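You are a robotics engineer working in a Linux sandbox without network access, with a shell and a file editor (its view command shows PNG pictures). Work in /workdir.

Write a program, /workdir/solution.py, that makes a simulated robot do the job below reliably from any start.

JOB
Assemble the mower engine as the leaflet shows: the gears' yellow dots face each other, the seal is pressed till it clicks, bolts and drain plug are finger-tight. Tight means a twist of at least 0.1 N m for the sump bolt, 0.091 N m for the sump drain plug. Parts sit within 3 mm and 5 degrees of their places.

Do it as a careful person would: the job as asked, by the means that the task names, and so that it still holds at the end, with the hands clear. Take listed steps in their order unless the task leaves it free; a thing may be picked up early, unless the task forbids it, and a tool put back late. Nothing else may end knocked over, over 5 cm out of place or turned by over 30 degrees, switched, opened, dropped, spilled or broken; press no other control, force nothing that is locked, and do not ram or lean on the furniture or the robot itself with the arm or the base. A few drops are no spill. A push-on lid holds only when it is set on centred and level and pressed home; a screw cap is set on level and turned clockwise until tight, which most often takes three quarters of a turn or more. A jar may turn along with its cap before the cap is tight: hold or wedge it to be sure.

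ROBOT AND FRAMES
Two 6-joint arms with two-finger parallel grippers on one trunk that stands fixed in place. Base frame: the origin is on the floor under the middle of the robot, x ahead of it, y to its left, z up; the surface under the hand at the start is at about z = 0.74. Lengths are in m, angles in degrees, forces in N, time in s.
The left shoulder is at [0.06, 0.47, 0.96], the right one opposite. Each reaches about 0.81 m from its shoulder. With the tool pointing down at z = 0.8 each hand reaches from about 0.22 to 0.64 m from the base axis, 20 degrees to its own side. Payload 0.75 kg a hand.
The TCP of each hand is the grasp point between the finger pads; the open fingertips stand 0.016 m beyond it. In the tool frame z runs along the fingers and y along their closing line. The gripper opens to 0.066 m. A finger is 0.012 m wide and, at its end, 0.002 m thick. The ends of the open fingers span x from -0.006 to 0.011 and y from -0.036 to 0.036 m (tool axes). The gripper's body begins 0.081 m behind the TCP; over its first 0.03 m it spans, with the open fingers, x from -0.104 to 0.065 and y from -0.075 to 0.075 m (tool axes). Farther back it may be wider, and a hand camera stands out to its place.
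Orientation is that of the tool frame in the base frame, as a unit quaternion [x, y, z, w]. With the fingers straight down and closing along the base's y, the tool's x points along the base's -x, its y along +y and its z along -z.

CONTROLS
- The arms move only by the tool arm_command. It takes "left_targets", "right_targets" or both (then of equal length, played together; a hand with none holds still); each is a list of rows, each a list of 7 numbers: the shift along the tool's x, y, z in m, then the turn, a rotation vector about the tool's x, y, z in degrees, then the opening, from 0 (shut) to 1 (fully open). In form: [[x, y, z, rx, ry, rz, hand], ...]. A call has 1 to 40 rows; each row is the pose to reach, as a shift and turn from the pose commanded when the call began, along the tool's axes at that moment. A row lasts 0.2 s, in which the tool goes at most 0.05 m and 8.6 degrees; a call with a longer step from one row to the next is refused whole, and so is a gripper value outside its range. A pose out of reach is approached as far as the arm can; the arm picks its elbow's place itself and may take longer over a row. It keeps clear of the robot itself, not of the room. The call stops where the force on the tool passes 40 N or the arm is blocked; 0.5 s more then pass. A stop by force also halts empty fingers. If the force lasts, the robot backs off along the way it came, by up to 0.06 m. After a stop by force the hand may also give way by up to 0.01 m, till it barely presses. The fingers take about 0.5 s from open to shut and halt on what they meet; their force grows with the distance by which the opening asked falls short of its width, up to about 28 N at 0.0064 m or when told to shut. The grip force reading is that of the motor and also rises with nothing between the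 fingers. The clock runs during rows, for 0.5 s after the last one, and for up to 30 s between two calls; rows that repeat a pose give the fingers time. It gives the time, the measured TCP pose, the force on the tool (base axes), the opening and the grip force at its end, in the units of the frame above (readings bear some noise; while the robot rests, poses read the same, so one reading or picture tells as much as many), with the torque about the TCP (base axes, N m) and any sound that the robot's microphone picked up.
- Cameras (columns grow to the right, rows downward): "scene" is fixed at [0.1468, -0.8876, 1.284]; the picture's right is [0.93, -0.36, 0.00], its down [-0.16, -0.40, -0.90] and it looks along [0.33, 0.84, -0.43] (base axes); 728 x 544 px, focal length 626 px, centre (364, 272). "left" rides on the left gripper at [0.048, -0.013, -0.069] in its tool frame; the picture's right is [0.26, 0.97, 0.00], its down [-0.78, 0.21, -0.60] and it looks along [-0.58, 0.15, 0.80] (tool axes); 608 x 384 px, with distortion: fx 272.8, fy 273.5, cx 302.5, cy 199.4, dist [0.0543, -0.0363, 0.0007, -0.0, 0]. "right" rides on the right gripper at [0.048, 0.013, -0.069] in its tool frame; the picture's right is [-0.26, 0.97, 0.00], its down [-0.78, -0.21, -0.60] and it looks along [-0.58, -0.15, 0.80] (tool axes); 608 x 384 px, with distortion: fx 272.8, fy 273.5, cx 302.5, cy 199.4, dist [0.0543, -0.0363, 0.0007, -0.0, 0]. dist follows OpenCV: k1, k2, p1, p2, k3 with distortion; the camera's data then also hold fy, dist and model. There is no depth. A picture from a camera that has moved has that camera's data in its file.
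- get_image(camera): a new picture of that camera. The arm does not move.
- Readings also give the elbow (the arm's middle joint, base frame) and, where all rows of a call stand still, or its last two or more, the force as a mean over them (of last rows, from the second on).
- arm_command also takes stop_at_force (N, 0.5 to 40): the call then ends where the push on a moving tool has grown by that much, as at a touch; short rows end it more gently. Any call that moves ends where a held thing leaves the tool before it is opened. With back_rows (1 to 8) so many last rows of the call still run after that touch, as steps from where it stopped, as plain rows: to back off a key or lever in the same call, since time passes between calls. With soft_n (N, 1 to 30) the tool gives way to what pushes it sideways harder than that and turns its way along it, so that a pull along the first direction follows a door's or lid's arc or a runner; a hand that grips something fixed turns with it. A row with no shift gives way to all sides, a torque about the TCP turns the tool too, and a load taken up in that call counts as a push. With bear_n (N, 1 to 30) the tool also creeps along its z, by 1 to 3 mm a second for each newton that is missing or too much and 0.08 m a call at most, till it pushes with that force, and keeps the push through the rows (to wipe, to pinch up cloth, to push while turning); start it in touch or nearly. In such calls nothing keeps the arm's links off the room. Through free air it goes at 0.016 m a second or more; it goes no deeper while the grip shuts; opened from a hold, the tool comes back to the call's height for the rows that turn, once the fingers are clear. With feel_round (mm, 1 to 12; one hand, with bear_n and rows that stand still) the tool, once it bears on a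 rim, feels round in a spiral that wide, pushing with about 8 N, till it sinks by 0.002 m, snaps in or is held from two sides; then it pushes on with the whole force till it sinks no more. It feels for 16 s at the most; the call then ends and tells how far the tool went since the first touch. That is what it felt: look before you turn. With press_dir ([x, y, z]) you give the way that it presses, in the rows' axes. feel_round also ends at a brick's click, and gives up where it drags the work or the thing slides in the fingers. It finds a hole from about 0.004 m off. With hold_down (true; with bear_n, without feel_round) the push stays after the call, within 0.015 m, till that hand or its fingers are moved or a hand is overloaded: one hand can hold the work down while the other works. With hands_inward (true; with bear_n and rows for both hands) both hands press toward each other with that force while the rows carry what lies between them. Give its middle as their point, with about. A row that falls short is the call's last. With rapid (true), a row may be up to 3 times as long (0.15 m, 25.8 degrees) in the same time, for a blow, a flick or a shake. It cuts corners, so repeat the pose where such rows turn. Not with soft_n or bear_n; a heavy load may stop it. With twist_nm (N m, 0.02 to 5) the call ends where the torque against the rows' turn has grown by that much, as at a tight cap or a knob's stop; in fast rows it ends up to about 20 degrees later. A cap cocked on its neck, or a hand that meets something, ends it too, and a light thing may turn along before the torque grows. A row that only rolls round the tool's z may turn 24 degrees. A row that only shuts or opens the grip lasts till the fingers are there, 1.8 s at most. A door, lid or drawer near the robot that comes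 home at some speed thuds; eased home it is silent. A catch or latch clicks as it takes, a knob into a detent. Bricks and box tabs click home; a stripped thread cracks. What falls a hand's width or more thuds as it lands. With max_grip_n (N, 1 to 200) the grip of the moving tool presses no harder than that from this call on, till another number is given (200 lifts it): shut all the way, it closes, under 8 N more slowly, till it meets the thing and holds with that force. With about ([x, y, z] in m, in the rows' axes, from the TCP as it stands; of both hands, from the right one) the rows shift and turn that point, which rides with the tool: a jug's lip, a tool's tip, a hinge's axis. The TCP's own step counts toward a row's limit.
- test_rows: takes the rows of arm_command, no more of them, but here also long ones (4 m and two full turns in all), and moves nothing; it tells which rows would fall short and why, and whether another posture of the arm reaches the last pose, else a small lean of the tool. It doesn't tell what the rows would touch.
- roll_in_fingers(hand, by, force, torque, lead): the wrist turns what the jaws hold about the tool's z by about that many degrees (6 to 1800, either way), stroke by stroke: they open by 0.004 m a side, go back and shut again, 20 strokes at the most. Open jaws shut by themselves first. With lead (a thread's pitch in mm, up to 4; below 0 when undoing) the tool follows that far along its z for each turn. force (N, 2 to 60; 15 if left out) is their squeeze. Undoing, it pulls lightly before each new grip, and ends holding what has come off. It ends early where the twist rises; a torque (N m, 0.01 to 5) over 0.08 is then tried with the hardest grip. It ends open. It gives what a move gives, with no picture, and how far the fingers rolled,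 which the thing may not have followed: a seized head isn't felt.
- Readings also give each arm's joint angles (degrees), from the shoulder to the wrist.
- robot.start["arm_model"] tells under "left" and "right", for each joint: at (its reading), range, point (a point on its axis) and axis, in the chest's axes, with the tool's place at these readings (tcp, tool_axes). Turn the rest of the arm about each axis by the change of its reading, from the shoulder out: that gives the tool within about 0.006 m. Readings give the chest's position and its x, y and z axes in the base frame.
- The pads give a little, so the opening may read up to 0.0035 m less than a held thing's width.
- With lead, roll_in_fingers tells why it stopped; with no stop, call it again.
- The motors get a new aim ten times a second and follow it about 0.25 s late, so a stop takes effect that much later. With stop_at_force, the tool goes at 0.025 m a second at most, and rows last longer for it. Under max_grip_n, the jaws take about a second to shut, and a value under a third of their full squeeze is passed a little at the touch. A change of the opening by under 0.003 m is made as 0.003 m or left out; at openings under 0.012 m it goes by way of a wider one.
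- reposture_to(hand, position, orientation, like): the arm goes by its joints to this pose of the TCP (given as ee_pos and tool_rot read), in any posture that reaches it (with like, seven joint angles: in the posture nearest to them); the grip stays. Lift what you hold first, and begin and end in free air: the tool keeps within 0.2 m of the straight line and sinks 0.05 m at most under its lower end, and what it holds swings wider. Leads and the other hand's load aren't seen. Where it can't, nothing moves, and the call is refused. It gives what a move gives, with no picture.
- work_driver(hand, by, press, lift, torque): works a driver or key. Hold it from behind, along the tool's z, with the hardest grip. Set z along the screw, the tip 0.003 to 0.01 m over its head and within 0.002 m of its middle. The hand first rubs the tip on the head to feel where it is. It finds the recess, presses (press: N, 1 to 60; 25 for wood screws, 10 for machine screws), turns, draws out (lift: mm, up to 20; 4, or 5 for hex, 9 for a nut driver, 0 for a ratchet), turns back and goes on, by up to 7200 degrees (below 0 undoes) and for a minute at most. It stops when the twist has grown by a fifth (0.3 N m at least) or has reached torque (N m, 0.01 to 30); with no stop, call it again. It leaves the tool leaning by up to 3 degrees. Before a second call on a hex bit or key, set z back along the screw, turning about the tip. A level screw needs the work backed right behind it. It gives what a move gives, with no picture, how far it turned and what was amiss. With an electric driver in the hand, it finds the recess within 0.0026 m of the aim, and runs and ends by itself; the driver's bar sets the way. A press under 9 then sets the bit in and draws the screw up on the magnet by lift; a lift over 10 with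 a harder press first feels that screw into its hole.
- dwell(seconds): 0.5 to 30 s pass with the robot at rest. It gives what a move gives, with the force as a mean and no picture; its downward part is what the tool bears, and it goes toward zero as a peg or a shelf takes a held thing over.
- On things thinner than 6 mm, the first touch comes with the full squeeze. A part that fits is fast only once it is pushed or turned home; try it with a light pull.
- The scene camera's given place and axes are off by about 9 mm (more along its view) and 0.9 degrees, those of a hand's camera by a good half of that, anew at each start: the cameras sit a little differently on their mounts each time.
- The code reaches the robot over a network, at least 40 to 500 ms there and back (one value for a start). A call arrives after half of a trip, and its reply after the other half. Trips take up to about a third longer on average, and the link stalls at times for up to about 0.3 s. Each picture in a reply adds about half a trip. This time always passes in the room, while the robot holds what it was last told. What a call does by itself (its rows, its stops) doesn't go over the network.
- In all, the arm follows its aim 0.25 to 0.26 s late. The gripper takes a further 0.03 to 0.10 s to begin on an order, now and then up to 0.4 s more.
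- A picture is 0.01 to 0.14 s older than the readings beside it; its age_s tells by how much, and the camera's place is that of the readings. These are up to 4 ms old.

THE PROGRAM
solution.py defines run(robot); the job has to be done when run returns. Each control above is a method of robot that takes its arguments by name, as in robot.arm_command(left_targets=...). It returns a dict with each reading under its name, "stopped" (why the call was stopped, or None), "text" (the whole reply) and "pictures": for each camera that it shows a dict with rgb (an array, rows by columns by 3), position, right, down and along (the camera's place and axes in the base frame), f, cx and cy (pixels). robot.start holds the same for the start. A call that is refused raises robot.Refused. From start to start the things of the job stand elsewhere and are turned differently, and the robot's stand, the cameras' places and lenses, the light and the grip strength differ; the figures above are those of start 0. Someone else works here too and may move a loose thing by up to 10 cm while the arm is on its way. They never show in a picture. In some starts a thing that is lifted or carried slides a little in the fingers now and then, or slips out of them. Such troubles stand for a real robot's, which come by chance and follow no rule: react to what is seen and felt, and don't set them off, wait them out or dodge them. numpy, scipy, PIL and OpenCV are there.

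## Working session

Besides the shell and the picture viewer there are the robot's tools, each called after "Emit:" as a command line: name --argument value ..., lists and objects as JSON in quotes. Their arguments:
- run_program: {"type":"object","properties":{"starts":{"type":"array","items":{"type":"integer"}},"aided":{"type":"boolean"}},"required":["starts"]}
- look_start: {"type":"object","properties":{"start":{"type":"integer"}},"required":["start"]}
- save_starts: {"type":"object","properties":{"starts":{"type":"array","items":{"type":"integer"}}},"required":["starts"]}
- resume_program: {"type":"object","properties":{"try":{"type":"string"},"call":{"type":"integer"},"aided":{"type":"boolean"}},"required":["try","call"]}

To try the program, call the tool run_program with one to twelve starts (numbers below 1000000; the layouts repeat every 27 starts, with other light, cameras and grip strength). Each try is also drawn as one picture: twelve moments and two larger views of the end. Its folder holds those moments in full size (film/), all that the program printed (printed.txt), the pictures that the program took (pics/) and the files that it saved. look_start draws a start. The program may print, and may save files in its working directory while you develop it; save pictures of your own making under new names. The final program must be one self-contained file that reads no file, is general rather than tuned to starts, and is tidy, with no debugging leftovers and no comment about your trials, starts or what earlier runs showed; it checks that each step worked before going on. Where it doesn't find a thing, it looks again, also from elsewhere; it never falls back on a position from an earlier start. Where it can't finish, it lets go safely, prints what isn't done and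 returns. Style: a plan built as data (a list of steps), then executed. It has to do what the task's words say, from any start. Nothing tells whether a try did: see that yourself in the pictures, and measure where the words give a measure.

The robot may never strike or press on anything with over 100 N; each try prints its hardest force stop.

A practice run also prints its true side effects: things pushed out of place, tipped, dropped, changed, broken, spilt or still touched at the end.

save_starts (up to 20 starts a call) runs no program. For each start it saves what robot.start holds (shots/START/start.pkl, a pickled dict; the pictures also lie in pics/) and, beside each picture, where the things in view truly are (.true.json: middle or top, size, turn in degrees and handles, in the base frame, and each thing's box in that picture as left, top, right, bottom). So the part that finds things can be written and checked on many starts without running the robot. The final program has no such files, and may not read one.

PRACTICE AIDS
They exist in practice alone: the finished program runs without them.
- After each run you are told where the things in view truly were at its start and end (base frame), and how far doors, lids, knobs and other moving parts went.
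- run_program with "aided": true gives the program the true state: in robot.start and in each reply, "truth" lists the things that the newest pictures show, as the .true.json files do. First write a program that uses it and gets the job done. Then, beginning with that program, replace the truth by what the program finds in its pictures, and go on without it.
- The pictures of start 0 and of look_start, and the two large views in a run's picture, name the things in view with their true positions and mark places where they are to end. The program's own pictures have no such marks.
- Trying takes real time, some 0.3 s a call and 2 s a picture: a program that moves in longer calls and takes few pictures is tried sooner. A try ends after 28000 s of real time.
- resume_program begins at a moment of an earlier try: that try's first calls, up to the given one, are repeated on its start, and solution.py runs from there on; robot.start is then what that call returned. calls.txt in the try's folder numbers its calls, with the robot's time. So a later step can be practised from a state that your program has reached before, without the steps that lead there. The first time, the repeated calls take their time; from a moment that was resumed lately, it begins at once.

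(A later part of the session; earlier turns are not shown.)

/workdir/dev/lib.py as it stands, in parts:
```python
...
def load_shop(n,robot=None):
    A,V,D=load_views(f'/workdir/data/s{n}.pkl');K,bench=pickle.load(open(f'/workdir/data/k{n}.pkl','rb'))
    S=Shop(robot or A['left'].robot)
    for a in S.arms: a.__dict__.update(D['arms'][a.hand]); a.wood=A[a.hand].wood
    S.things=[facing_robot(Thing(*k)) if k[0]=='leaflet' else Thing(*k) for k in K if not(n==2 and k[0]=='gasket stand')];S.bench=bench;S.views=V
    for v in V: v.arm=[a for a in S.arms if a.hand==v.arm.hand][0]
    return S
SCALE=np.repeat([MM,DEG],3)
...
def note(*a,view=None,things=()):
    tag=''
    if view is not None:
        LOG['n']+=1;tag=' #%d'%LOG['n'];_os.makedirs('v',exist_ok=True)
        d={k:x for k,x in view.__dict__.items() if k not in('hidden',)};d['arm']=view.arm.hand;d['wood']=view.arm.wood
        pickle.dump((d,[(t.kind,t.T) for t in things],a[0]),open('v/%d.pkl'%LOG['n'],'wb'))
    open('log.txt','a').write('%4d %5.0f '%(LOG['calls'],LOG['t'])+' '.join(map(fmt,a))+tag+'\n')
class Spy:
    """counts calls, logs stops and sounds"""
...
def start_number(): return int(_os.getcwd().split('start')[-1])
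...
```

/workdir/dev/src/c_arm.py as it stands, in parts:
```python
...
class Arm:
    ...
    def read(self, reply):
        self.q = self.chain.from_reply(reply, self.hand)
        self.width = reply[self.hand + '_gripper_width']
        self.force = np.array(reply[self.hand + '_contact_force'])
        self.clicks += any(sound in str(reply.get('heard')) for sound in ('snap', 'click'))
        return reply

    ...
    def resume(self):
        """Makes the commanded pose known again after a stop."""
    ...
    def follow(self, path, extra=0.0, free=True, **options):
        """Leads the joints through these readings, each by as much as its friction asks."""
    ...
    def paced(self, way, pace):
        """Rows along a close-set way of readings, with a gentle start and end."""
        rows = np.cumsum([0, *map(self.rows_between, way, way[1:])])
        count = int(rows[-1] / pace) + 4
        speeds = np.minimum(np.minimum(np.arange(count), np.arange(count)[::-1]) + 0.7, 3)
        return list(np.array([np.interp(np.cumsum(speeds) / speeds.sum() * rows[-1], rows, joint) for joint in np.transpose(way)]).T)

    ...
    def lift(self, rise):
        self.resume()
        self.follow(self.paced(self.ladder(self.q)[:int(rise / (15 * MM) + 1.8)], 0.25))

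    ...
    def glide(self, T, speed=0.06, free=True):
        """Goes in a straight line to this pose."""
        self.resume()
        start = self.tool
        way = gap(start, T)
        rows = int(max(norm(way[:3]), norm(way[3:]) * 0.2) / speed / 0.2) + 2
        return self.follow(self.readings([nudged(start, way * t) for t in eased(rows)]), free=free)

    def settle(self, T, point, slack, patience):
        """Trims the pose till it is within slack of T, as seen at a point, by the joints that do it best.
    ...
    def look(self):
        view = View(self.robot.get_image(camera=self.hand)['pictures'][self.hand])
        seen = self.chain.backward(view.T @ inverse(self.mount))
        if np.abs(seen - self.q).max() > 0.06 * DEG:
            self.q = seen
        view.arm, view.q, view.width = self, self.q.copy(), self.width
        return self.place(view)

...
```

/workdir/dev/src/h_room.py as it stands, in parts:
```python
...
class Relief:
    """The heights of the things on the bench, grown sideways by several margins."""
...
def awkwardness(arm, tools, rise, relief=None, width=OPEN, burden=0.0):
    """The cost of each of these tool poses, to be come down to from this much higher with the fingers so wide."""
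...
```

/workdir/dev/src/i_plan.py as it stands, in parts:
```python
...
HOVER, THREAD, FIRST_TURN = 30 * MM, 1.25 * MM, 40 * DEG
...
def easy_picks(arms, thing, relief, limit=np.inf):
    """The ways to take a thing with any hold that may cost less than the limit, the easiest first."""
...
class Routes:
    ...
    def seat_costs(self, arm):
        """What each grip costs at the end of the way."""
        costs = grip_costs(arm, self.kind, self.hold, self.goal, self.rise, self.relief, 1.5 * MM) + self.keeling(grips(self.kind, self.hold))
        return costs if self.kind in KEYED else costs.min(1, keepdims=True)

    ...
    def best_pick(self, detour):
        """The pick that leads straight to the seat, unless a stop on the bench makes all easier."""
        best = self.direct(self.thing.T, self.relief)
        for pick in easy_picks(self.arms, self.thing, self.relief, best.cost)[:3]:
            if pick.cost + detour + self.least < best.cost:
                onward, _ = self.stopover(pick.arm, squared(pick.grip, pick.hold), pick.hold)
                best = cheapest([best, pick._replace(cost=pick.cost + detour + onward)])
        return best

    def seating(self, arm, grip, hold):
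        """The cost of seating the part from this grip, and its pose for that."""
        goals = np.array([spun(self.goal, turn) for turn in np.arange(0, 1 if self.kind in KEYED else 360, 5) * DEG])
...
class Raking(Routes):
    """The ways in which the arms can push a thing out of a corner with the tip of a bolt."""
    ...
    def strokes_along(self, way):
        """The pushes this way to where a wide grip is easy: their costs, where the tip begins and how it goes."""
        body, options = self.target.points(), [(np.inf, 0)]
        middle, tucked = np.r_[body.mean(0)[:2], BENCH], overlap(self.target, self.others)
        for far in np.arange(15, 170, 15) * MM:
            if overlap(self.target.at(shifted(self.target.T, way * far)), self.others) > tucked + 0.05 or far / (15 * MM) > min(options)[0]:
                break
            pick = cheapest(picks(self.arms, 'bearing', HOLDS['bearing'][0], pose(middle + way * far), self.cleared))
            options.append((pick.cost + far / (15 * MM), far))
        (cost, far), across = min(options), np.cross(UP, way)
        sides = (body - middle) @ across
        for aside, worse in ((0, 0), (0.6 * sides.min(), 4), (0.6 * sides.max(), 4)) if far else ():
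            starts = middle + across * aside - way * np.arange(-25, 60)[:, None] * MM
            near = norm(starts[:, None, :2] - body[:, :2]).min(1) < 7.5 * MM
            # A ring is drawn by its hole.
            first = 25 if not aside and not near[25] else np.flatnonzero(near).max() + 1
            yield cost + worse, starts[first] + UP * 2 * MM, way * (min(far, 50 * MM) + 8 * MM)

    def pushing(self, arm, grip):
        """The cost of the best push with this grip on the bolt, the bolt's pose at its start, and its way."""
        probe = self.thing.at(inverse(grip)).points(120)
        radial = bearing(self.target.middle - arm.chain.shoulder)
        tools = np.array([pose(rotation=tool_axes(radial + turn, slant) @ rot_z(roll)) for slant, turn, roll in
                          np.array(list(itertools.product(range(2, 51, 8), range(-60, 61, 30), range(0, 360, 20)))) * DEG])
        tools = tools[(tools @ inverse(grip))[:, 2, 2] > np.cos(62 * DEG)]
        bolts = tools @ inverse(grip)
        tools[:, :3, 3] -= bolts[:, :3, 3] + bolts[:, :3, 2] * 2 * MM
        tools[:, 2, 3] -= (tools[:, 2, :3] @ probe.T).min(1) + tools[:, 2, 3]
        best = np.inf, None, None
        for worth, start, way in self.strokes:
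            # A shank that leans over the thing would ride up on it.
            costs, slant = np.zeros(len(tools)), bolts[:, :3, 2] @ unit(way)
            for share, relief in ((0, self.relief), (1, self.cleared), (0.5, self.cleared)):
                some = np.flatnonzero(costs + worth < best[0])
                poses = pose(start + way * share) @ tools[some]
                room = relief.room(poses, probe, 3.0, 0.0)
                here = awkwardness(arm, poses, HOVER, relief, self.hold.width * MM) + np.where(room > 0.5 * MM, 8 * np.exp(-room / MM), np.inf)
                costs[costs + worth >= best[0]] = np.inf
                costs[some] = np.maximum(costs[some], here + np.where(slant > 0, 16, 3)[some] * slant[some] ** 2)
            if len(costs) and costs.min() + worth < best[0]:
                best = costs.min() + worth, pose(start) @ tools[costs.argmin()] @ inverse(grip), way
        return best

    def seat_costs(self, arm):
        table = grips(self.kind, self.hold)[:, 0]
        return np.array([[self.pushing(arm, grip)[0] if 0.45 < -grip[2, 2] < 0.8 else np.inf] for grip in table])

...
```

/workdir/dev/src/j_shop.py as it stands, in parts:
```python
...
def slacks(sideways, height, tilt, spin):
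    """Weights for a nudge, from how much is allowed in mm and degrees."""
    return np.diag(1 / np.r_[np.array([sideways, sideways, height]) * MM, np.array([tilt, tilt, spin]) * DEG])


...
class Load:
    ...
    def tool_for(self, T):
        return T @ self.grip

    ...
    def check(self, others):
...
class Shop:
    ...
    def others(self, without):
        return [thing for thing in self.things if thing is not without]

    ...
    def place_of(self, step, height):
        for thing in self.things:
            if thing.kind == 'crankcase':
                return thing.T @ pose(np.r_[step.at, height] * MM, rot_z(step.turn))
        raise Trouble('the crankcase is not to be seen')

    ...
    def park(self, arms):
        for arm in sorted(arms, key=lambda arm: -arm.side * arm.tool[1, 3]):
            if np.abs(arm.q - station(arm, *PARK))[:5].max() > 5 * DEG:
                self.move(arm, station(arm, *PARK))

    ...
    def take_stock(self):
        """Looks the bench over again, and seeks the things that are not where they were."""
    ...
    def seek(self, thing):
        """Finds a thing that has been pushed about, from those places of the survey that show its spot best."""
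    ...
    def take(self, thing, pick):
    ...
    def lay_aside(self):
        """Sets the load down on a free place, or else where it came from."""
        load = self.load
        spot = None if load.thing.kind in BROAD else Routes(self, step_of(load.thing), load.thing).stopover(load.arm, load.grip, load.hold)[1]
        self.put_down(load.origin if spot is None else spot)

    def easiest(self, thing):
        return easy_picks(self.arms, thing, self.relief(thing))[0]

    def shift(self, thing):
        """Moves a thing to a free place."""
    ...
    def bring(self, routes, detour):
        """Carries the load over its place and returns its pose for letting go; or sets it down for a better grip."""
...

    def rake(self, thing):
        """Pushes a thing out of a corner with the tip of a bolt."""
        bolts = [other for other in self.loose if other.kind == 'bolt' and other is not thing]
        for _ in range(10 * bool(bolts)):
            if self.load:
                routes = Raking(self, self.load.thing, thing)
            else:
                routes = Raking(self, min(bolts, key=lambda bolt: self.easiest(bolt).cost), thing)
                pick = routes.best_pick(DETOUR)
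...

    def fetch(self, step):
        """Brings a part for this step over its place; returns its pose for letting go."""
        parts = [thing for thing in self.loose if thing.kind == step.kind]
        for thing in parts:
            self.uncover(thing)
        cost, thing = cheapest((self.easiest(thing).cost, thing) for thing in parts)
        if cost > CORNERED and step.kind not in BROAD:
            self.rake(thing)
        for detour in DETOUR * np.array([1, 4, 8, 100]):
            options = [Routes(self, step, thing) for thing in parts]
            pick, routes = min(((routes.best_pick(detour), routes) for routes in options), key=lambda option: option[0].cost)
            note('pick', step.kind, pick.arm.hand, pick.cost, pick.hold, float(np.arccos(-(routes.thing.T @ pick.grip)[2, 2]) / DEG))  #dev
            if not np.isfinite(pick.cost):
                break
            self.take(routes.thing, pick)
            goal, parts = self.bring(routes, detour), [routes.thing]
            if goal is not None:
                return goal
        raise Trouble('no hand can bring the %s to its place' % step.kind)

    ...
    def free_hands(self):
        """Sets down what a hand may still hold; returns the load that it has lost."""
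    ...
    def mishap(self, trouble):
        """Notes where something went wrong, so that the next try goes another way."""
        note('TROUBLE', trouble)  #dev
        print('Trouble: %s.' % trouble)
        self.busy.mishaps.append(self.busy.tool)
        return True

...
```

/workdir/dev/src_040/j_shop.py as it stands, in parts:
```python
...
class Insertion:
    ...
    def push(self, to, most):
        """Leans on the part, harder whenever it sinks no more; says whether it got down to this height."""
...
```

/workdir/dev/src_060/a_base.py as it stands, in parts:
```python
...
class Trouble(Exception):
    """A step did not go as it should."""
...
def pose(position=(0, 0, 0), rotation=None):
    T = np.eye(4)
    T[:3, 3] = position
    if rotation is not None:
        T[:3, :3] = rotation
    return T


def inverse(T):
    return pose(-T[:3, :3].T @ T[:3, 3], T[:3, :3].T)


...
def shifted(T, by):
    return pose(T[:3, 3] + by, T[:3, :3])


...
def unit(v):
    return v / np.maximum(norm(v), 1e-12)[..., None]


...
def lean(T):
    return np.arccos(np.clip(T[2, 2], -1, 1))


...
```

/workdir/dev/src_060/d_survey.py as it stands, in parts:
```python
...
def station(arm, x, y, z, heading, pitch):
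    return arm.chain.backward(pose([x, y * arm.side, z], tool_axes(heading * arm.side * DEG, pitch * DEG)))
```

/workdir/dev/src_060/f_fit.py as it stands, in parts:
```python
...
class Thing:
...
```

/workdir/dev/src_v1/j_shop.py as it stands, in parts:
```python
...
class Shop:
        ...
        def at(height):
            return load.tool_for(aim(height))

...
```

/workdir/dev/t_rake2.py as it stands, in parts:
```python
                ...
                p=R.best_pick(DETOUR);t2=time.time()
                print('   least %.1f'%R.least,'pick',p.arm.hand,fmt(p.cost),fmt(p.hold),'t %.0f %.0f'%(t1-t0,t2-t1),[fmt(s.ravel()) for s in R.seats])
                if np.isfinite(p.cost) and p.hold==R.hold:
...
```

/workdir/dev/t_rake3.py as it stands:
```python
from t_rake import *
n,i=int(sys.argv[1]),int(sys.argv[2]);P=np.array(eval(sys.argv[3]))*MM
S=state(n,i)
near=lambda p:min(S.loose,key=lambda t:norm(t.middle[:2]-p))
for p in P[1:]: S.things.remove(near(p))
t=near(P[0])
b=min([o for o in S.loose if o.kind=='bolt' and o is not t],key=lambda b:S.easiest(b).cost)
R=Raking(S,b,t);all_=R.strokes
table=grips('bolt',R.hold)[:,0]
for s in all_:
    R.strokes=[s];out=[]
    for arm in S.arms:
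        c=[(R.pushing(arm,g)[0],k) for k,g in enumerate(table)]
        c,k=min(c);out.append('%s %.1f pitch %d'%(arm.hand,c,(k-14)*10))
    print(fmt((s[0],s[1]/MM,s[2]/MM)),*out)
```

```bash
cd /workdir/dev; python - <<'X'
s=open('src/i_plan.py').read()
a=s.index("        for worth, start, way in self.strokes:");b=s.index("        return best\n\n    def seat_costs(self, arm):\n        table")
s=s[:a]+'''        for worth, start, way, whole in self.strokes:
            # A shank that leans over the thing would ride up on it.
            slant = bolts[:, :3, 2] @ way
            costs = np.where(slant > 0, 16, 3) * slant ** 2
            for length in np.linspace(0, whole, int(whole / (17 * MM)) + 2):
                some, relief = np.flatnonzero(costs + worth < best[0]), self.cleared if length else self.relief
                if not len(some):
                    break
                poses, before = pose(start + way * length) @ tools[some], costs[some] if length else 0
                room = relief.room(poses, probe, 3.0, 0.0)
                here = awkwardness(arm, poses, HOVER, relief, self.hold.width * MM) + np.where(room > 0.5 * MM, 8 * np.exp(-room / MM), np.inf)
                costs = np.full(len(tools), np.inf)
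                costs[some] = np.maximum(before, here + np.where(slant > 0, 16, 3)[some] * slant[some] ** 2)
                total = costs.min() + worth + (whole - length) / (12 * MM)
                if length > 18 * MM and total < best[0]:
                    best = total, pose(start) @ tools[costs.argmin()] @ inverse(grip), way * length
'''+s[b:]
s=s.replace("""            slant = bolts[:, :3, 2] @ way
            costs = np.where(slant > 0, 16, 3) * slant ** 2
""","""            slant = bolts[:, :3, 2] @ way
            costs = riding = np.where(slant > 0, 16, 3) * slant ** 2
""").replace("""                poses, before = pose(start + way * length) @ tools[some], costs[some] if length else 0
""","""                poses, before = pose(start + way * length) @ tools[some], costs[some]
""").replace("here + np.where(slant > 0, 16, 3)[some] * slant[some] ** 2)","here + riding[some])")
s=s.replace("starts[first] + UP * 2 * MM, way * (min(far, 50 * MM) + 8 * MM)","starts[first] + UP * 2 * MM, way, min(far, 50 * MM) + 8 * MM")
s=s.replace("their costs, where the tip begins and how it goes.","their costs, and the tip's start, way and length.")
open('src/i_plan.py','w').write(s)
s=open('t_rake3.py').read()
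s=s.replace("c=[(R.pushing(arm,g)[0],k) for k,g in enumerate(table)]","c=[(R.pushing(arm,g)[0],k) for k,g in enumerate(table) if k in (8,10,12,16,18,20)]").replace("s[2]/MM","s[2]*s[3]/MM").replace("for s in all_:","for s in all_[:12]:")
open('t_rake3.py','w').write(s)
s=open('t_rake2.py').read()
s=s.replace("s[2]/MM","s[2]*s[3]/MM").replace(",[fmt(s.ravel()) for s in R.seats])",",[fmt(s[np.isfinite(s)]) for s in R.seats])")
open('t_rake2.py','w').write(s)
X
export OMP_NUM_THREADS=1; time python t_rake3.py 44 8 "[(623,68),(597,2)]"; (python t_rake2.py 28:8 42:8 19:8 > /tmp/a.txt 2>&1 & python t_rake2.py 44:8 47:6 14:2 37:5 > /tmp/b.txt 2>&1; wait); cat /tmp/a.txt /tmp/b.txt | grep -v strokes
```

```text
(9.99 [626.6 95.8 742.0] [-15.0 -56.0 0.0]) left 35.5 pitch 60 right inf pitch -60
(10.68 [615.7 78.2 742.0] [-0.0 -58.0 0.0]) left inf pitch -60 right inf pitch -60
(11.60 [637.7 93.3 742.0] [-29.0 -50.2 0.0]) left 26.8 pitch 60 right inf pitch -60
(13.99 [619.8 85.1 742.0] [-15.0 -56.0 0.0]) left inf pitch -60 right inf pitch -60
(13.99 [630.8 97.7 742.0] [-15.0 -56.0 0.0]) left 33.5 pitch 40 right inf pitch -60
(14.61 [611.6 70.7 742.0] [15.0 -56.0 0.0]) left inf pitch -60 right inf pitch -60
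(14.68 [610.8 69.2 742.0] [-0.0 -58.0 0.0]) left inf pitch -60 right inf pitch -60
(14.68 [624.9 94.2 742.0] [-0.0 -58.0 0.0]) left 33.1 pitch 40 right inf pitch -60
(15.60 [636.1 95.4 742.0] [-29.0 -50.2 0.0]) left 38.0 pitch 40 right inf pitch -60
(15.60 [638.7 89.2 742.0] [-29.0 -50.2 0.0]) left 35.7 pitch 40 right inf pitch -60
(18.61 [607.4 64.4 742.0] [15.0 -56.0 0.0]) left inf pitch -60 right inf pitch -60
(18.61 [621.4 88.8 742.0] [15.0 -56.0 0.0]) left 40.4 pitch 40 right inf pitch -60
L1 bolt [562.4 60.9 746.3] now 11.4 later 18.8
L1 bolt [593.3 125.8 746.5] now inf later inf
   least 12.6 pick right 18.91 H(19,0,0) t 4 1 ['[11.8 10.2 10.3 7.6 9.6 8.6]', '[]']
L15 seal [576.9 77.6 743.9] now inf later inf
   least 23.0 pick right 25.42 H(40.3,0,0) t 2 1 ['[27.4 20.0 18.0 18.6]', '[30.9 20.4]']
L15 bolt [639.6 85.0 746.1] now inf later inf
   least 20.4 pick right 24.51 H(40.3,0,0) t 2 1 ['[27.8 21.9 25.1 15.4 16.8 17.7]', '[]']
L15 bolt [614.0 3.5 747.7] now 20.2 later 20.2
   least 14.9 pick right 17.70 H(40.3,0,0) t 3 1 ['[15.4 9.9 10.0 12.4]', '[14.7 14.1 12.7 12.3 12.2 12.8]']
L19 bolt [614.1 -27.2 745.9] now 15.3 later 15.5
   least 14.0 pick right 15.00 H(40.3,0,0) t 3 1 ['[]', '[12.2 10.7 10.2 9.0 9.6 10.4]']
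   push 15.6 [598.6 -2.1 740.8] [11.5 -19.9 0.0] bolt lean 35 tool slant 50
L17 seal [597.2 2.1 744.0] now inf later inf
   least 14.9 pick right 14.39 H(40.3,0,0) t 3 0 ['[26.4]', '[16.1 12.4 11.3 9.9 10.7 12.2]']
   push 12.2 [596.7 1.6 739.7] [-0.0 -53.0 0.0] bolt lean 18 tool slant 42
L17 bolt [622.9 68.4 746.3] now inf later inf
   least 45.4 pick left 45.57 H(40.3,0,0) t 1 0 ['[40.4 41.2]', '[]']
   push 43.2 [620.4 87.8 739.5] [7.5 -28.0 0.0] bolt lean 45 tool slant 50
L20 dowel [567.2 209.7 750.2] now inf later inf
   least 8.1 pick left 7.25 H(40.3,0,0) t 3 1 ['[3.1 3.2 3.8 3.1 3.1 3.3]', '[]']
   push 4.9 [565.6 222.8 741.1] [-0.0 -23.0 0.0] bolt lean 56 tool slant 26
L14 governor gear [613.8 117.2 749.5] now inf later inf
   least 12.8 pick right 12.86 H(40.3,0,0) t 3 0 ['[10.8 10.1 8.4 7.8 8.0 8.5]', '[]']
L10 bearing [577.1 -33.7 745.8] now inf later inf
   least 10.9 pick right 9.14 H(40.3,0,0) t 3 0 ['[18.3]', '[8.3 7.8 7.2 5.9 6.3 6.8]']
   push 6.8 [576.5 -33.4 739.8] [11.5 -19.9 0.0] bolt lean 18 tool slant 42
real	0m6.052s
user	0m5.711s
sys	0m0.165s
```

```bash
cd /workdir/dev; python - <<'X'
s=open('src/j_shop.py').read()
a=s.index("    def rake(self, thing):");b=s.index("    def fetch(self, step):")
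s=s[:a]+'''    def push(self, routes):
        """Makes one stroke with the bolt in the hand, and looks where the thing has got to."""
        load, arm, thing = self.load, self.load.arm, routes.target
        _, start, way = routes.pushing(arm, load.grip)
        if start is None:
            raise Trouble('the bolt lies badly in the fingers')
        tool = load.tool_for(start)
        note('stroke of', _, start[:3, 3] / MM, way / MM, float(lean(start) / DEG), float(np.arccos(-tool[2, 2]) / DEG))  #dev
        for rise, speed, slack in ((routes.rise, 0.06, slacks(1, 2, 2, 3)), (0, 0.03, slacks(1.2, 0.8, 2, 3))):
            arm.glide(shifted(tool, UP * rise), speed)
            arm.settle(shifted(tool, UP * rise), start[:3, 3] + UP * rise, slack, 5)
        note('behind', gap(load.T, start) / SCALE, arm.force, view=arm.look(), things=[thing, load.thing.at(load.T)])  #dev
        arm.glide(shifted(tool, way), 0.02, free=False)
        note('raked', gap(load.T, shifted(start, way)) / SCALE, arm.force, view=arm.look(), things=[load.thing.at(load.T)])  #dev
        arm.lift(routes.rise)
        load.check(self.others(load.thing))
        thing.T = shifted(thing.T, way - unit(way) * 8 * MM)
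        self.seek(thing)

    def rake(self, thing):
        """Pushes a thing out of a corner with the tip of a bolt; says whether there was a way to."""
        bolts, pushed = [other for other in self.loose if other.kind == 'bolt' and other is not thing], False
        for count in range(10 * bool(bolts)):
            bolt = self.load.thing if self.load else min(bolts, key=lambda bolt: self.easiest(bolt).cost)
            routes, detour = Raking(self, bolt, thing), DETOUR * (1 + count)
            pick = routes.best_pick(detour) if not self.load else None
            note('rake with', routes.least, *((pick.arm.hand, pick.cost, pick.hold) if pick else ()))  #dev
            if not np.isfinite(pick.cost if pick else routes.least):
                break
            if pick:
                self.take(bolt, pick)
            if self.bring(routes, detour) is not None:
                self.push(routes)
                pushed = True
                note('now', self.easiest(thing).cost)  #dev
                if self.easiest(thing).cost < TIGHT:
                    break
        if self.load:
            self.lay_aside()
        return pushed

    def make_room(self):
        """Moves those parts to free places that the hands would hardly get at once the cover is on."""
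        closed, troubled = [Thing(step.kind, self.place_of(step, step.seat)) for step in PLAN if step.kind in ('cover', 'bolt')], False

        def hemmed_in(thing):
            relief = Relief(closed + [other for other in self.others(thing) if other.kind not in BROAD])
            return thing.kind not in BROAD and easy_picks(self.arms, thing, relief)[0].cost > TIGHT

        for _ in range(2 * ATTEMPTS):
            try:
                self.free_hands()
                if troubled:
                    self.take_stock()
                costs, troubled = {thing: self.easiest(thing).cost for thing in filter(hemmed_in, self.loose)}, False
                note('hemmed in', *[(t.kind, t.middle / MM, c) for t, c in costs.items()]) if costs else 0  #dev
                if min(costs.values(), default=np.inf) < CORNERED:
                    self.shift(min(costs, key=costs.get))
                elif not any(map(self.rake, sorted(costs, key=costs.get))):
                    return
            except Trouble as trouble:
                troubled = self.mishap(trouble)

'''+s[b:]
open('src/j_shop.py','w').write(s)
X
cat >> lib.py <<'X'
def begin(robot):
    S=load_shop(start_number(),Spy(robot));S.surveys=1
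    for a in S.arms: a.resume(); a.follow(a.paced(np.linspace(a.q,station(a,*PARK),20),1.)+[station(a,*PARK)])
    return S
def room_test(robot):
    import traceback
    S=begin(robot);note('===== 0 room')
    try: S.make_room();S.free_hands()
    except Exception as e: note('FAIL',traceback.format_exc()[-700:])
    note('===== end',*[(t.kind,t.middle/MM,S.easiest(t).cost) for t in S.loose if t.kind not in BROAD and S.easiest(t).cost>6]);S.park(S.arms)
X
./sol.sh "room_test(robot)"
```

```text
(no output)
```

Emit:
run_program --starts '[28,37,14,47,48,44]' --aided true

```text
start 28: the program ran to its end; ended at 764 s after 387 calls; force stops 0; side effects: none; picture: runs/062_start28/film.png
truly, at the start (base frame, m): timing gear middle [0.268, -0.02, 0.747], turned 146.0 degrees; camshaft middle [0.479, -0.296, 0.783], turned -35.0 degrees; governor gear middle [0.266, -0.188, 0.749], turned 84.0 degrees; governor sleeve middle [0.324, -0.109, 0.749], turned 46.0 degrees; thrust washer middle [0.394, -0.019, 0.741], turned 170.0 degrees; ball bearing middle [0.285, -0.326, 0.746], turned -164.0 degrees; dowel pin middle [0.655, -0.212, 0.75], turned -88.0 degrees; dowel pin middle [0.268, 0.037, 0.75], turned -26.0 degrees; sump gasket middle [0.347, 0.395, 0.755], turned -71.0 degrees; sump cover middle [0.592, 0.433, 0.76], turned 168.0 degrees; drive pulley middle [0.366, -0.357, 0.751], turned -158.0 degrees; oil seal middle [0.258, 0.113, 0.744], turned -28.0 degrees; sump drain plug middle [0.483, -0.041, 0.75], turned -172.0 degrees; sump bolt middle [0.537, -0.011, 0.747], turned -143.0 degrees; sump bolt middle [0.502, 0.209, 0.747], turned -70.0 degrees; sump bolt middle [0.552, 0.061, 0.747], turned 61.0 degrees
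truly, at the end (base frame, m): timing gear middle [0.268, -0.02, 0.747], turned 146.0 degrees; camshaft middle [0.479, -0.296, 0.783], turned -35.0 degrees; governor gear middle [0.266, -0.188, 0.749], turned 84.0 degrees; governor sleeve middle [0.324, -0.109, 0.749], turned 46.0 degrees; thrust washer middle [0.394, -0.019, 0.741], turned 170.0 degrees; ball bearing middle [0.285, -0.326, 0.746], turned -164.0 degrees; dowel pin middle [0.655, -0.212, 0.75], turned -88.0 degrees; dowel pin middle [0.268, 0.037, 0.75], turned -26.0 degrees; sump gasket middle [0.347, 0.395, 0.755], turned -71.0 degrees; sump cover middle [0.592, 0.433, 0.76], turned 168.0 degrees; drive pulley middle [0.366, -0.357, 0.751], turned -158.0 degrees; oil seal middle [0.258, 0.113, 0.744], turned -28.0 degrees; sump drain plug middle [0.483, -0.041, 0.75], turned -172.0 degrees; sump bolt middle [0.538, -0.012, 0.746], turned -88.0 degrees; sump bolt middle [0.462, 0.484, 0.746], turned 121.0 degrees; sump bolt middle [0.607, 0.172, 0.746], turned 32.0 degrees
Trouble: the left hand does not get down to the bolt.

start 37: the program ran to its end; ended at 102 s after 53 calls; force stops 0; side effects: none; picture: runs/062_start37/film.png
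truly, at the start (base frame, m): timing gear middle [0.308, -0.041, 0.747], turned -95.0 degrees; camshaft middle [0.709, -0.293, 0.778], turned -25.0 degrees; governor gear middle [0.327, -0.219, 0.749], turned 57.0 degrees; governor sleeve middle [0.621, -0.147, 0.749], turned -141.0 degrees; thrust washer middle [0.432, -0.187, 0.741], turned -28.0 degrees; ball bearing middle [0.575, -0.033, 0.746], turned 162.0 degrees; dowel pin middle [0.588, -0.159, 0.75], turned -167.0 degrees; dowel pin middle [0.42, -0.279, 0.75], turned 51.0 degrees; sump gasket middle [0.373, 0.307, 0.755], turned -82.0 degrees; sump cover middle [0.613, 0.315, 0.76], turned 9.0 degrees; drive pulley middle [0.368, -0.375, 0.751], turned -44.0 degrees; oil seal middle [0.603, -0.214, 0.744], turned -107.0 degrees; sump drain plug middle [0.3, 0.06, 0.75], turned -75.0 degrees; sump bolt middle [0.639, -0.046, 0.746], turned 67.0 degrees; sump bolt middle [0.462, -0.053, 0.747], turned 175.0 degrees; sump bolt middle [0.608, -0.314, 0.747], turned 55.0 degrees
truly, at the end (base frame, m): timing gear middle [0.308, -0.041, 0.747], turned -95.0 degrees; camshaft middle [0.709, -0.293, 0.778], turned -25.0 degrees; governor gear middle [0.327, -0.219, 0.749], turned 57.0 degrees; governor sleeve middle [0.621, -0.147, 0.749], turned -141.0 degrees; thrust washer middle [0.432, -0.187, 0.741], turned -28.0 degrees; ball bearing middle [0.581, -0.045, 0.746], turned 160.0 degrees; dowel pin middle [0.588, -0.159, 0.75], turned -167.0 degrees; dowel pin middle [0.42, -0.279, 0.75], turned 51.0 degrees; sump gasket middle [0.373, 0.307, 0.755], turned -82.0 degrees; sump cover middle [0.613, 0.315, 0.76], turned 9.0 degrees; drive pulley middle [0.368, -0.375, 0.751], turned -44.0 degrees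; oil seal middle [0.603, -0.214, 0.744], turned -107.0 degrees; sump drain plug middle [0.3, 0.06, 0.75], turned -75.0 degrees; sump bolt middle [0.639, -0.046, 0.746], turned 67.0 degrees; sump bolt middle [0.462, -0.053, 0.747], turned 175.0 degrees; sump bolt middle [0.608, -0.314, 0.747], turned 55.0 degrees

start 14: the program ran to its end; ended at 5420 s after 2566 calls; force stops 0; side effects: none; picture: runs/062_start14/film.png
truly, at the start (base frame, m): timing gear middle [0.354, -0.015, 0.747], turned -43.0 degrees; camshaft middle [0.529, -0.21, 0.783], turned -39.0 degrees; governor gear middle [0.608, 0.105, 0.749], turned -157.0 degrees; governor sleeve middle [0.301, -0.005, 0.749], turned -30.0 degrees; thrust washer middle [0.442, -0.018, 0.741], turned 10.0 degrees; ball bearing middle [0.41, -0.132, 0.746], turned 139.0 degrees; dowel pin middle [0.302, -0.243, 0.75], turned 70.0 degrees; dowel pin middle [0.337, -0.235, 0.75], turned -74.0 degrees; sump gasket middle [0.38, 0.432, 0.755], turned -102.0 degrees; sump cover middle [0.659, 0.446, 0.76], turned -140.0 degrees; drive pulley middle [0.413, -0.302, 0.751], turned 114.0 degrees; oil seal middle [0.615, -0.096, 0.744], turned 142.0 degrees; sump drain plug middle [0.3, -0.163, 0.75], turned -99.0 degrees; sump bolt middle [0.678, -0.284, 0.746], turned -75.0 degrees; sump bolt middle [0.367, -0.194, 0.746], turned -70.0 degrees; sump bolt middle [0.297, -0.078, 0.747], turned -80.0 degrees
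truly, at the end (base frame, m): timing gear middle [0.384, -0.063, 0.747], turned -43.0 degrees; camshaft middle [0.529, -0.21, 0.783], turned -39.0 degrees; governor sleeve middle [0.301, -0.005, 0.749], turned -30.0 degrees; thrust washer middle [0.442, -0.018, 0.741], turned 10.0 degrees; ball bearing middle [0.41, -0.132, 0.746], turned 139.0 degrees; dowel pin middle [0.302, -0.243, 0.75], turned 70.0 degrees; dowel pin middle [0.337, -0.235, 0.75], turned -74.0 degrees; sump gasket middle [0.38, 0.432, 0.755], turned -101.0 degrees; sump cover middle [0.659, 0.446, 0.76], turned -140.0 degrees; drive pulley middle [0.413, -0.302, 0.751], turned 114.0 degrees; sump drain plug middle [0.3, -0.163, 0.75], turned -99.0 degrees; sump bolt middle [0.678, -0.284, 0.746], turned -75.0 degrees; sump bolt middle [0.32, -0.105, 0.746], turned -160.0 degrees; gasket rest middle [0.38, 0.428, 0.747], turned -102.0 degrees; washer rest middle [0.435, -0.235, 0.746], turned -90.0 degrees
Trouble: the governor gear has rolled away.
Trouble: the governor gear has rolled away.
Trouble: the left arm was stopped on its way.
Trouble: the governor gear has rolled away.
Trouble: the governor gear has rolled away.
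Trouble: the governor gear has rolled away.
Trouble: the governor gear has rolled away.
Trouble: the governor gear has rolled away.
Trouble: the governor gear has rolled away.

start 47: the program ran to its end; ended at 237 s after 117 calls; force stops 0; side effects: none; picture: runs/062_start47/film.png
truly, at the start (base frame, m): timing gear middle [0.278, 0.084, 0.747], turned 60.0 degrees; camshaft middle [0.535, -0.142, 0.778], turned -161.0 degrees; governor gear middle [0.38, -0.005, 0.749], turned 179.0 degrees; governor sleeve middle [0.257, -0.024, 0.749], turned -42.0 degrees; thrust washer middle [0.451, -0.262, 0.741], turned -79.0 degrees; ball bearing middle [0.323, -0.231, 0.746], turned -90.0 degrees; dowel pin middle [0.45, 0.081, 0.75], turned -59.0 degrees; sump gasket middle [0.334, 0.506, 0.755], turned -76.0 degrees; sump cover middle [0.559, 0.491, 0.76], turned -58.0 degrees; drive pulley middle [0.29, -0.11, 0.751], turned 64.0 degrees; oil seal middle [0.575, 0.031, 0.744], turned -25.0 degrees; sump drain plug middle [0.555, 0.145, 0.75], turned 62.0 degrees; sump bolt middle [0.286, 0.173, 0.746], turned 128.0 degrees; sump bolt middle [0.368, 0.056, 0.746], turned -156.0 degrees; sump bolt middle [0.387, -0.247, 0.747], turned 134.0 degrees; sump bolt middle [0.536, 0.096, 0.747], turned 12.0 degrees
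truly, at the end (base frame, m): timing gear middle [0.278, 0.084, 0.747], turned 60.0 degrees; camshaft middle [0.535, -0.142, 0.778], turned -161.0 degrees; governor gear middle [0.38, -0.005, 0.749], turned 179.0 degrees; governor sleeve middle [0.257, -0.024, 0.749], turned -42.0 degrees; thrust washer middle [0.451, -0.262, 0.741], turned -79.0 degrees; ball bearing middle [0.323, -0.231, 0.746], turned -90.0 degrees; sump gasket middle [0.334, 0.506, 0.755], turned -76.0 degrees; sump cover middle [0.559, 0.491, 0.76], turned -58.0 degrees; drive pulley middle [0.29, -0.11, 0.751], turned 64.0 degrees; oil seal middle [0.575, 0.031, 0.744], turned -25.0 degrees; sump bolt middle [0.286, 0.173, 0.746], turned 128.0 degrees; sump bolt middle [0.328, 0.364, 0.746], turned -125.0 degrees; sump bolt middle [0.387, -0.247, 0.747], turned 134.0 degrees; sump bolt middle [0.536, 0.096, 0.747], turned 12.0 degrees; gasket rest middle [0.336, 0.502, 0.747], turned -76.0 degrees; washer rest middle [0.385, -0.185, 0.746], turned -90.0 degrees

start 48: the program ran to its end; ended at 10 s after 4 calls; force stops 0; side effects: none; picture: runs/062_start48/film.png
truly, at the start (base frame, m): timing gear middle [0.326, 0.133, 0.747], turned -81.0 degrees; camshaft middle [0.608, -0.072, 0.778], turned -93.0 degrees; governor gear middle [0.355, -0.25, 0.749], turned 85.0 degrees; governor sleeve middle [0.457, -0.137, 0.749], turned -143.0 degrees; thrust washer middle [0.429, -0.199, 0.753], turned -149.0 degrees; ball bearing middle [0.423, -0.182, 0.746], turned -91.0 degrees; dowel pin middle [0.31, 0.055, 0.75], turned -141.0 degrees; dowel pin middle [0.299, -0.205, 0.75], turned -10.0 degrees; sump gasket middle [0.403, 0.326, 0.755], turned -119.0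 degrees; sump cover middle [0.713, 0.369, 0.76], turned -49.0 degrees; drive pulley middle [0.368, -0.344, 0.751], turned 118.0 degrees; oil seal middle [0.354, -0.153, 0.744], turned 87.0 degrees; sump drain plug middle [0.664, -0.335, 0.75], turned 164.0 degrees; sump bolt middle [0.578, 0.016, 0.747], turned -134.0 degrees; sump bolt middle [0.491, -0.07, 0.746], turned -85.0 degrees; sump bolt middle [0.601, -0.169, 0.747], turned -123.0 degrees
truly, at the end (base frame, m): timing gear middle [0.326, 0.133, 0.747], turned -81.0 degrees; camshaft middle [0.608, -0.072, 0.778], turned -93.0 degrees; governor gear middle [0.355, -0.25, 0.749], turned 85.0 degrees; governor sleeve middle [0.457, -0.137, 0.749], turned -143.0 degrees; thrust washer middle [0.429, -0.199, 0.753], turned -149.0 degrees; ball bearing middle [0.423, -0.182, 0.746], turned -91.0 degrees; dowel pin middle [0.31, 0.055, 0.75], turned -141.0 degrees; dowel pin middle [0.299, -0.205, 0.75], turned -10.0 degrees; sump gasket middle [0.403, 0.326, 0.755], turned -119.0 degrees; sump cover middle [0.713, 0.369, 0.76], turned -49.0 degrees; drive pulley middle [0.368, -0.344, 0.751], turned 118.0 degrees; oil seal middle [0.354, -0.153, 0.744], turned 87.0 degrees; sump drain plug middle [0.664, -0.335, 0.75], turned 164.0 degrees; sump bolt middle [0.578, 0.016, 0.747], turned -134.0 degrees; sump bolt middle [0.491, -0.07, 0.746], turned -85.0 degrees; sump bolt middle [0.601, -0.169, 0.747], turned -123.0 degrees

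start 44: the program ran to its end; ended at 240 s after 124 calls; force stops 0; side effects: none; picture: runs/062_start44/film.png
truly, at the start (base frame, m): timing gear middle [0.419, -0.081, 0.747], turned 10.0 degrees; camshaft middle [0.564, -0.369, 0.778], turned 19.0 degrees; governor gear middle [0.444, -0.229, 0.749], turned -7.0 degrees; governor sleeve middle [0.391, -0.324, 0.749], turned 133.0 degrees; thrust washer middle [0.314, -0.139, 0.741], turned -79.0 degrees; ball bearing middle [0.347, -0.214, 0.746], turned 52.0 degrees; dowel pin middle [0.417, -0.284, 0.75], turned 127.0 degrees; dowel pin middle [0.306, -0.317, 0.75], turned -116.0 degrees; sump gasket middle [0.456, 0.326, 0.755], turned -80.0 degrees; sump cover middle [0.744, 0.378, 0.76], turned 151.0 degrees; drive pulley middle [0.431, -0.149, 0.751], turned 80.0 degrees; oil seal middle [0.593, -0.003, 0.744], turned 109.0 degrees; sump drain plug middle [0.62, -0.253, 0.75], turned 166.0 degrees; sump bolt middle [0.434, 0.194, 0.747], turned 136.0 degrees; sump bolt middle [0.335, -0.067, 0.746], turned -102.0 degrees; sump bolt middle [0.383, -0.384, 0.747], turned 0.0 degrees
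truly, at the end (base frame, m): timing gear middle [0.419, -0.081, 0.747], turned 10.0 degrees; camshaft middle [0.564, -0.369, 0.778], turned 19.0 degrees; governor gear middle [0.444, -0.229, 0.749], turned -7.0 degrees; governor sleeve middle [0.391, -0.324, 0.749], turned 133.0 degrees; thrust washer middle [0.314, -0.139, 0.741], turned -79.0 degrees; ball bearing middle [0.347, -0.214, 0.746], turned 52.0 degrees; dowel pin middle [0.417, -0.284, 0.75], turned 127.0 degrees; dowel pin middle [0.306, -0.317, 0.75], turned -116.0 degrees; sump gasket middle [0.456, 0.326, 0.755], turned -80.0 degrees; sump cover middle [0.744, 0.378, 0.76], turned 151.0 degrees; drive pulley middle [0.431, -0.149, 0.751], turned 80.0 degrees; oil seal middle [0.606, -0.029, 0.744], turned 106.0 degrees; sump drain plug middle [0.62, -0.253, 0.75], turned 166.0 degrees; sump bolt middle [0.434, 0.194, 0.747], turned 136.0 degrees; sump bolt middle [0.32, 0.48, 0.746], turned 140.0 degrees; sump bolt middle [0.383, -0.384, 0.747], turned 0.0 degrees
```

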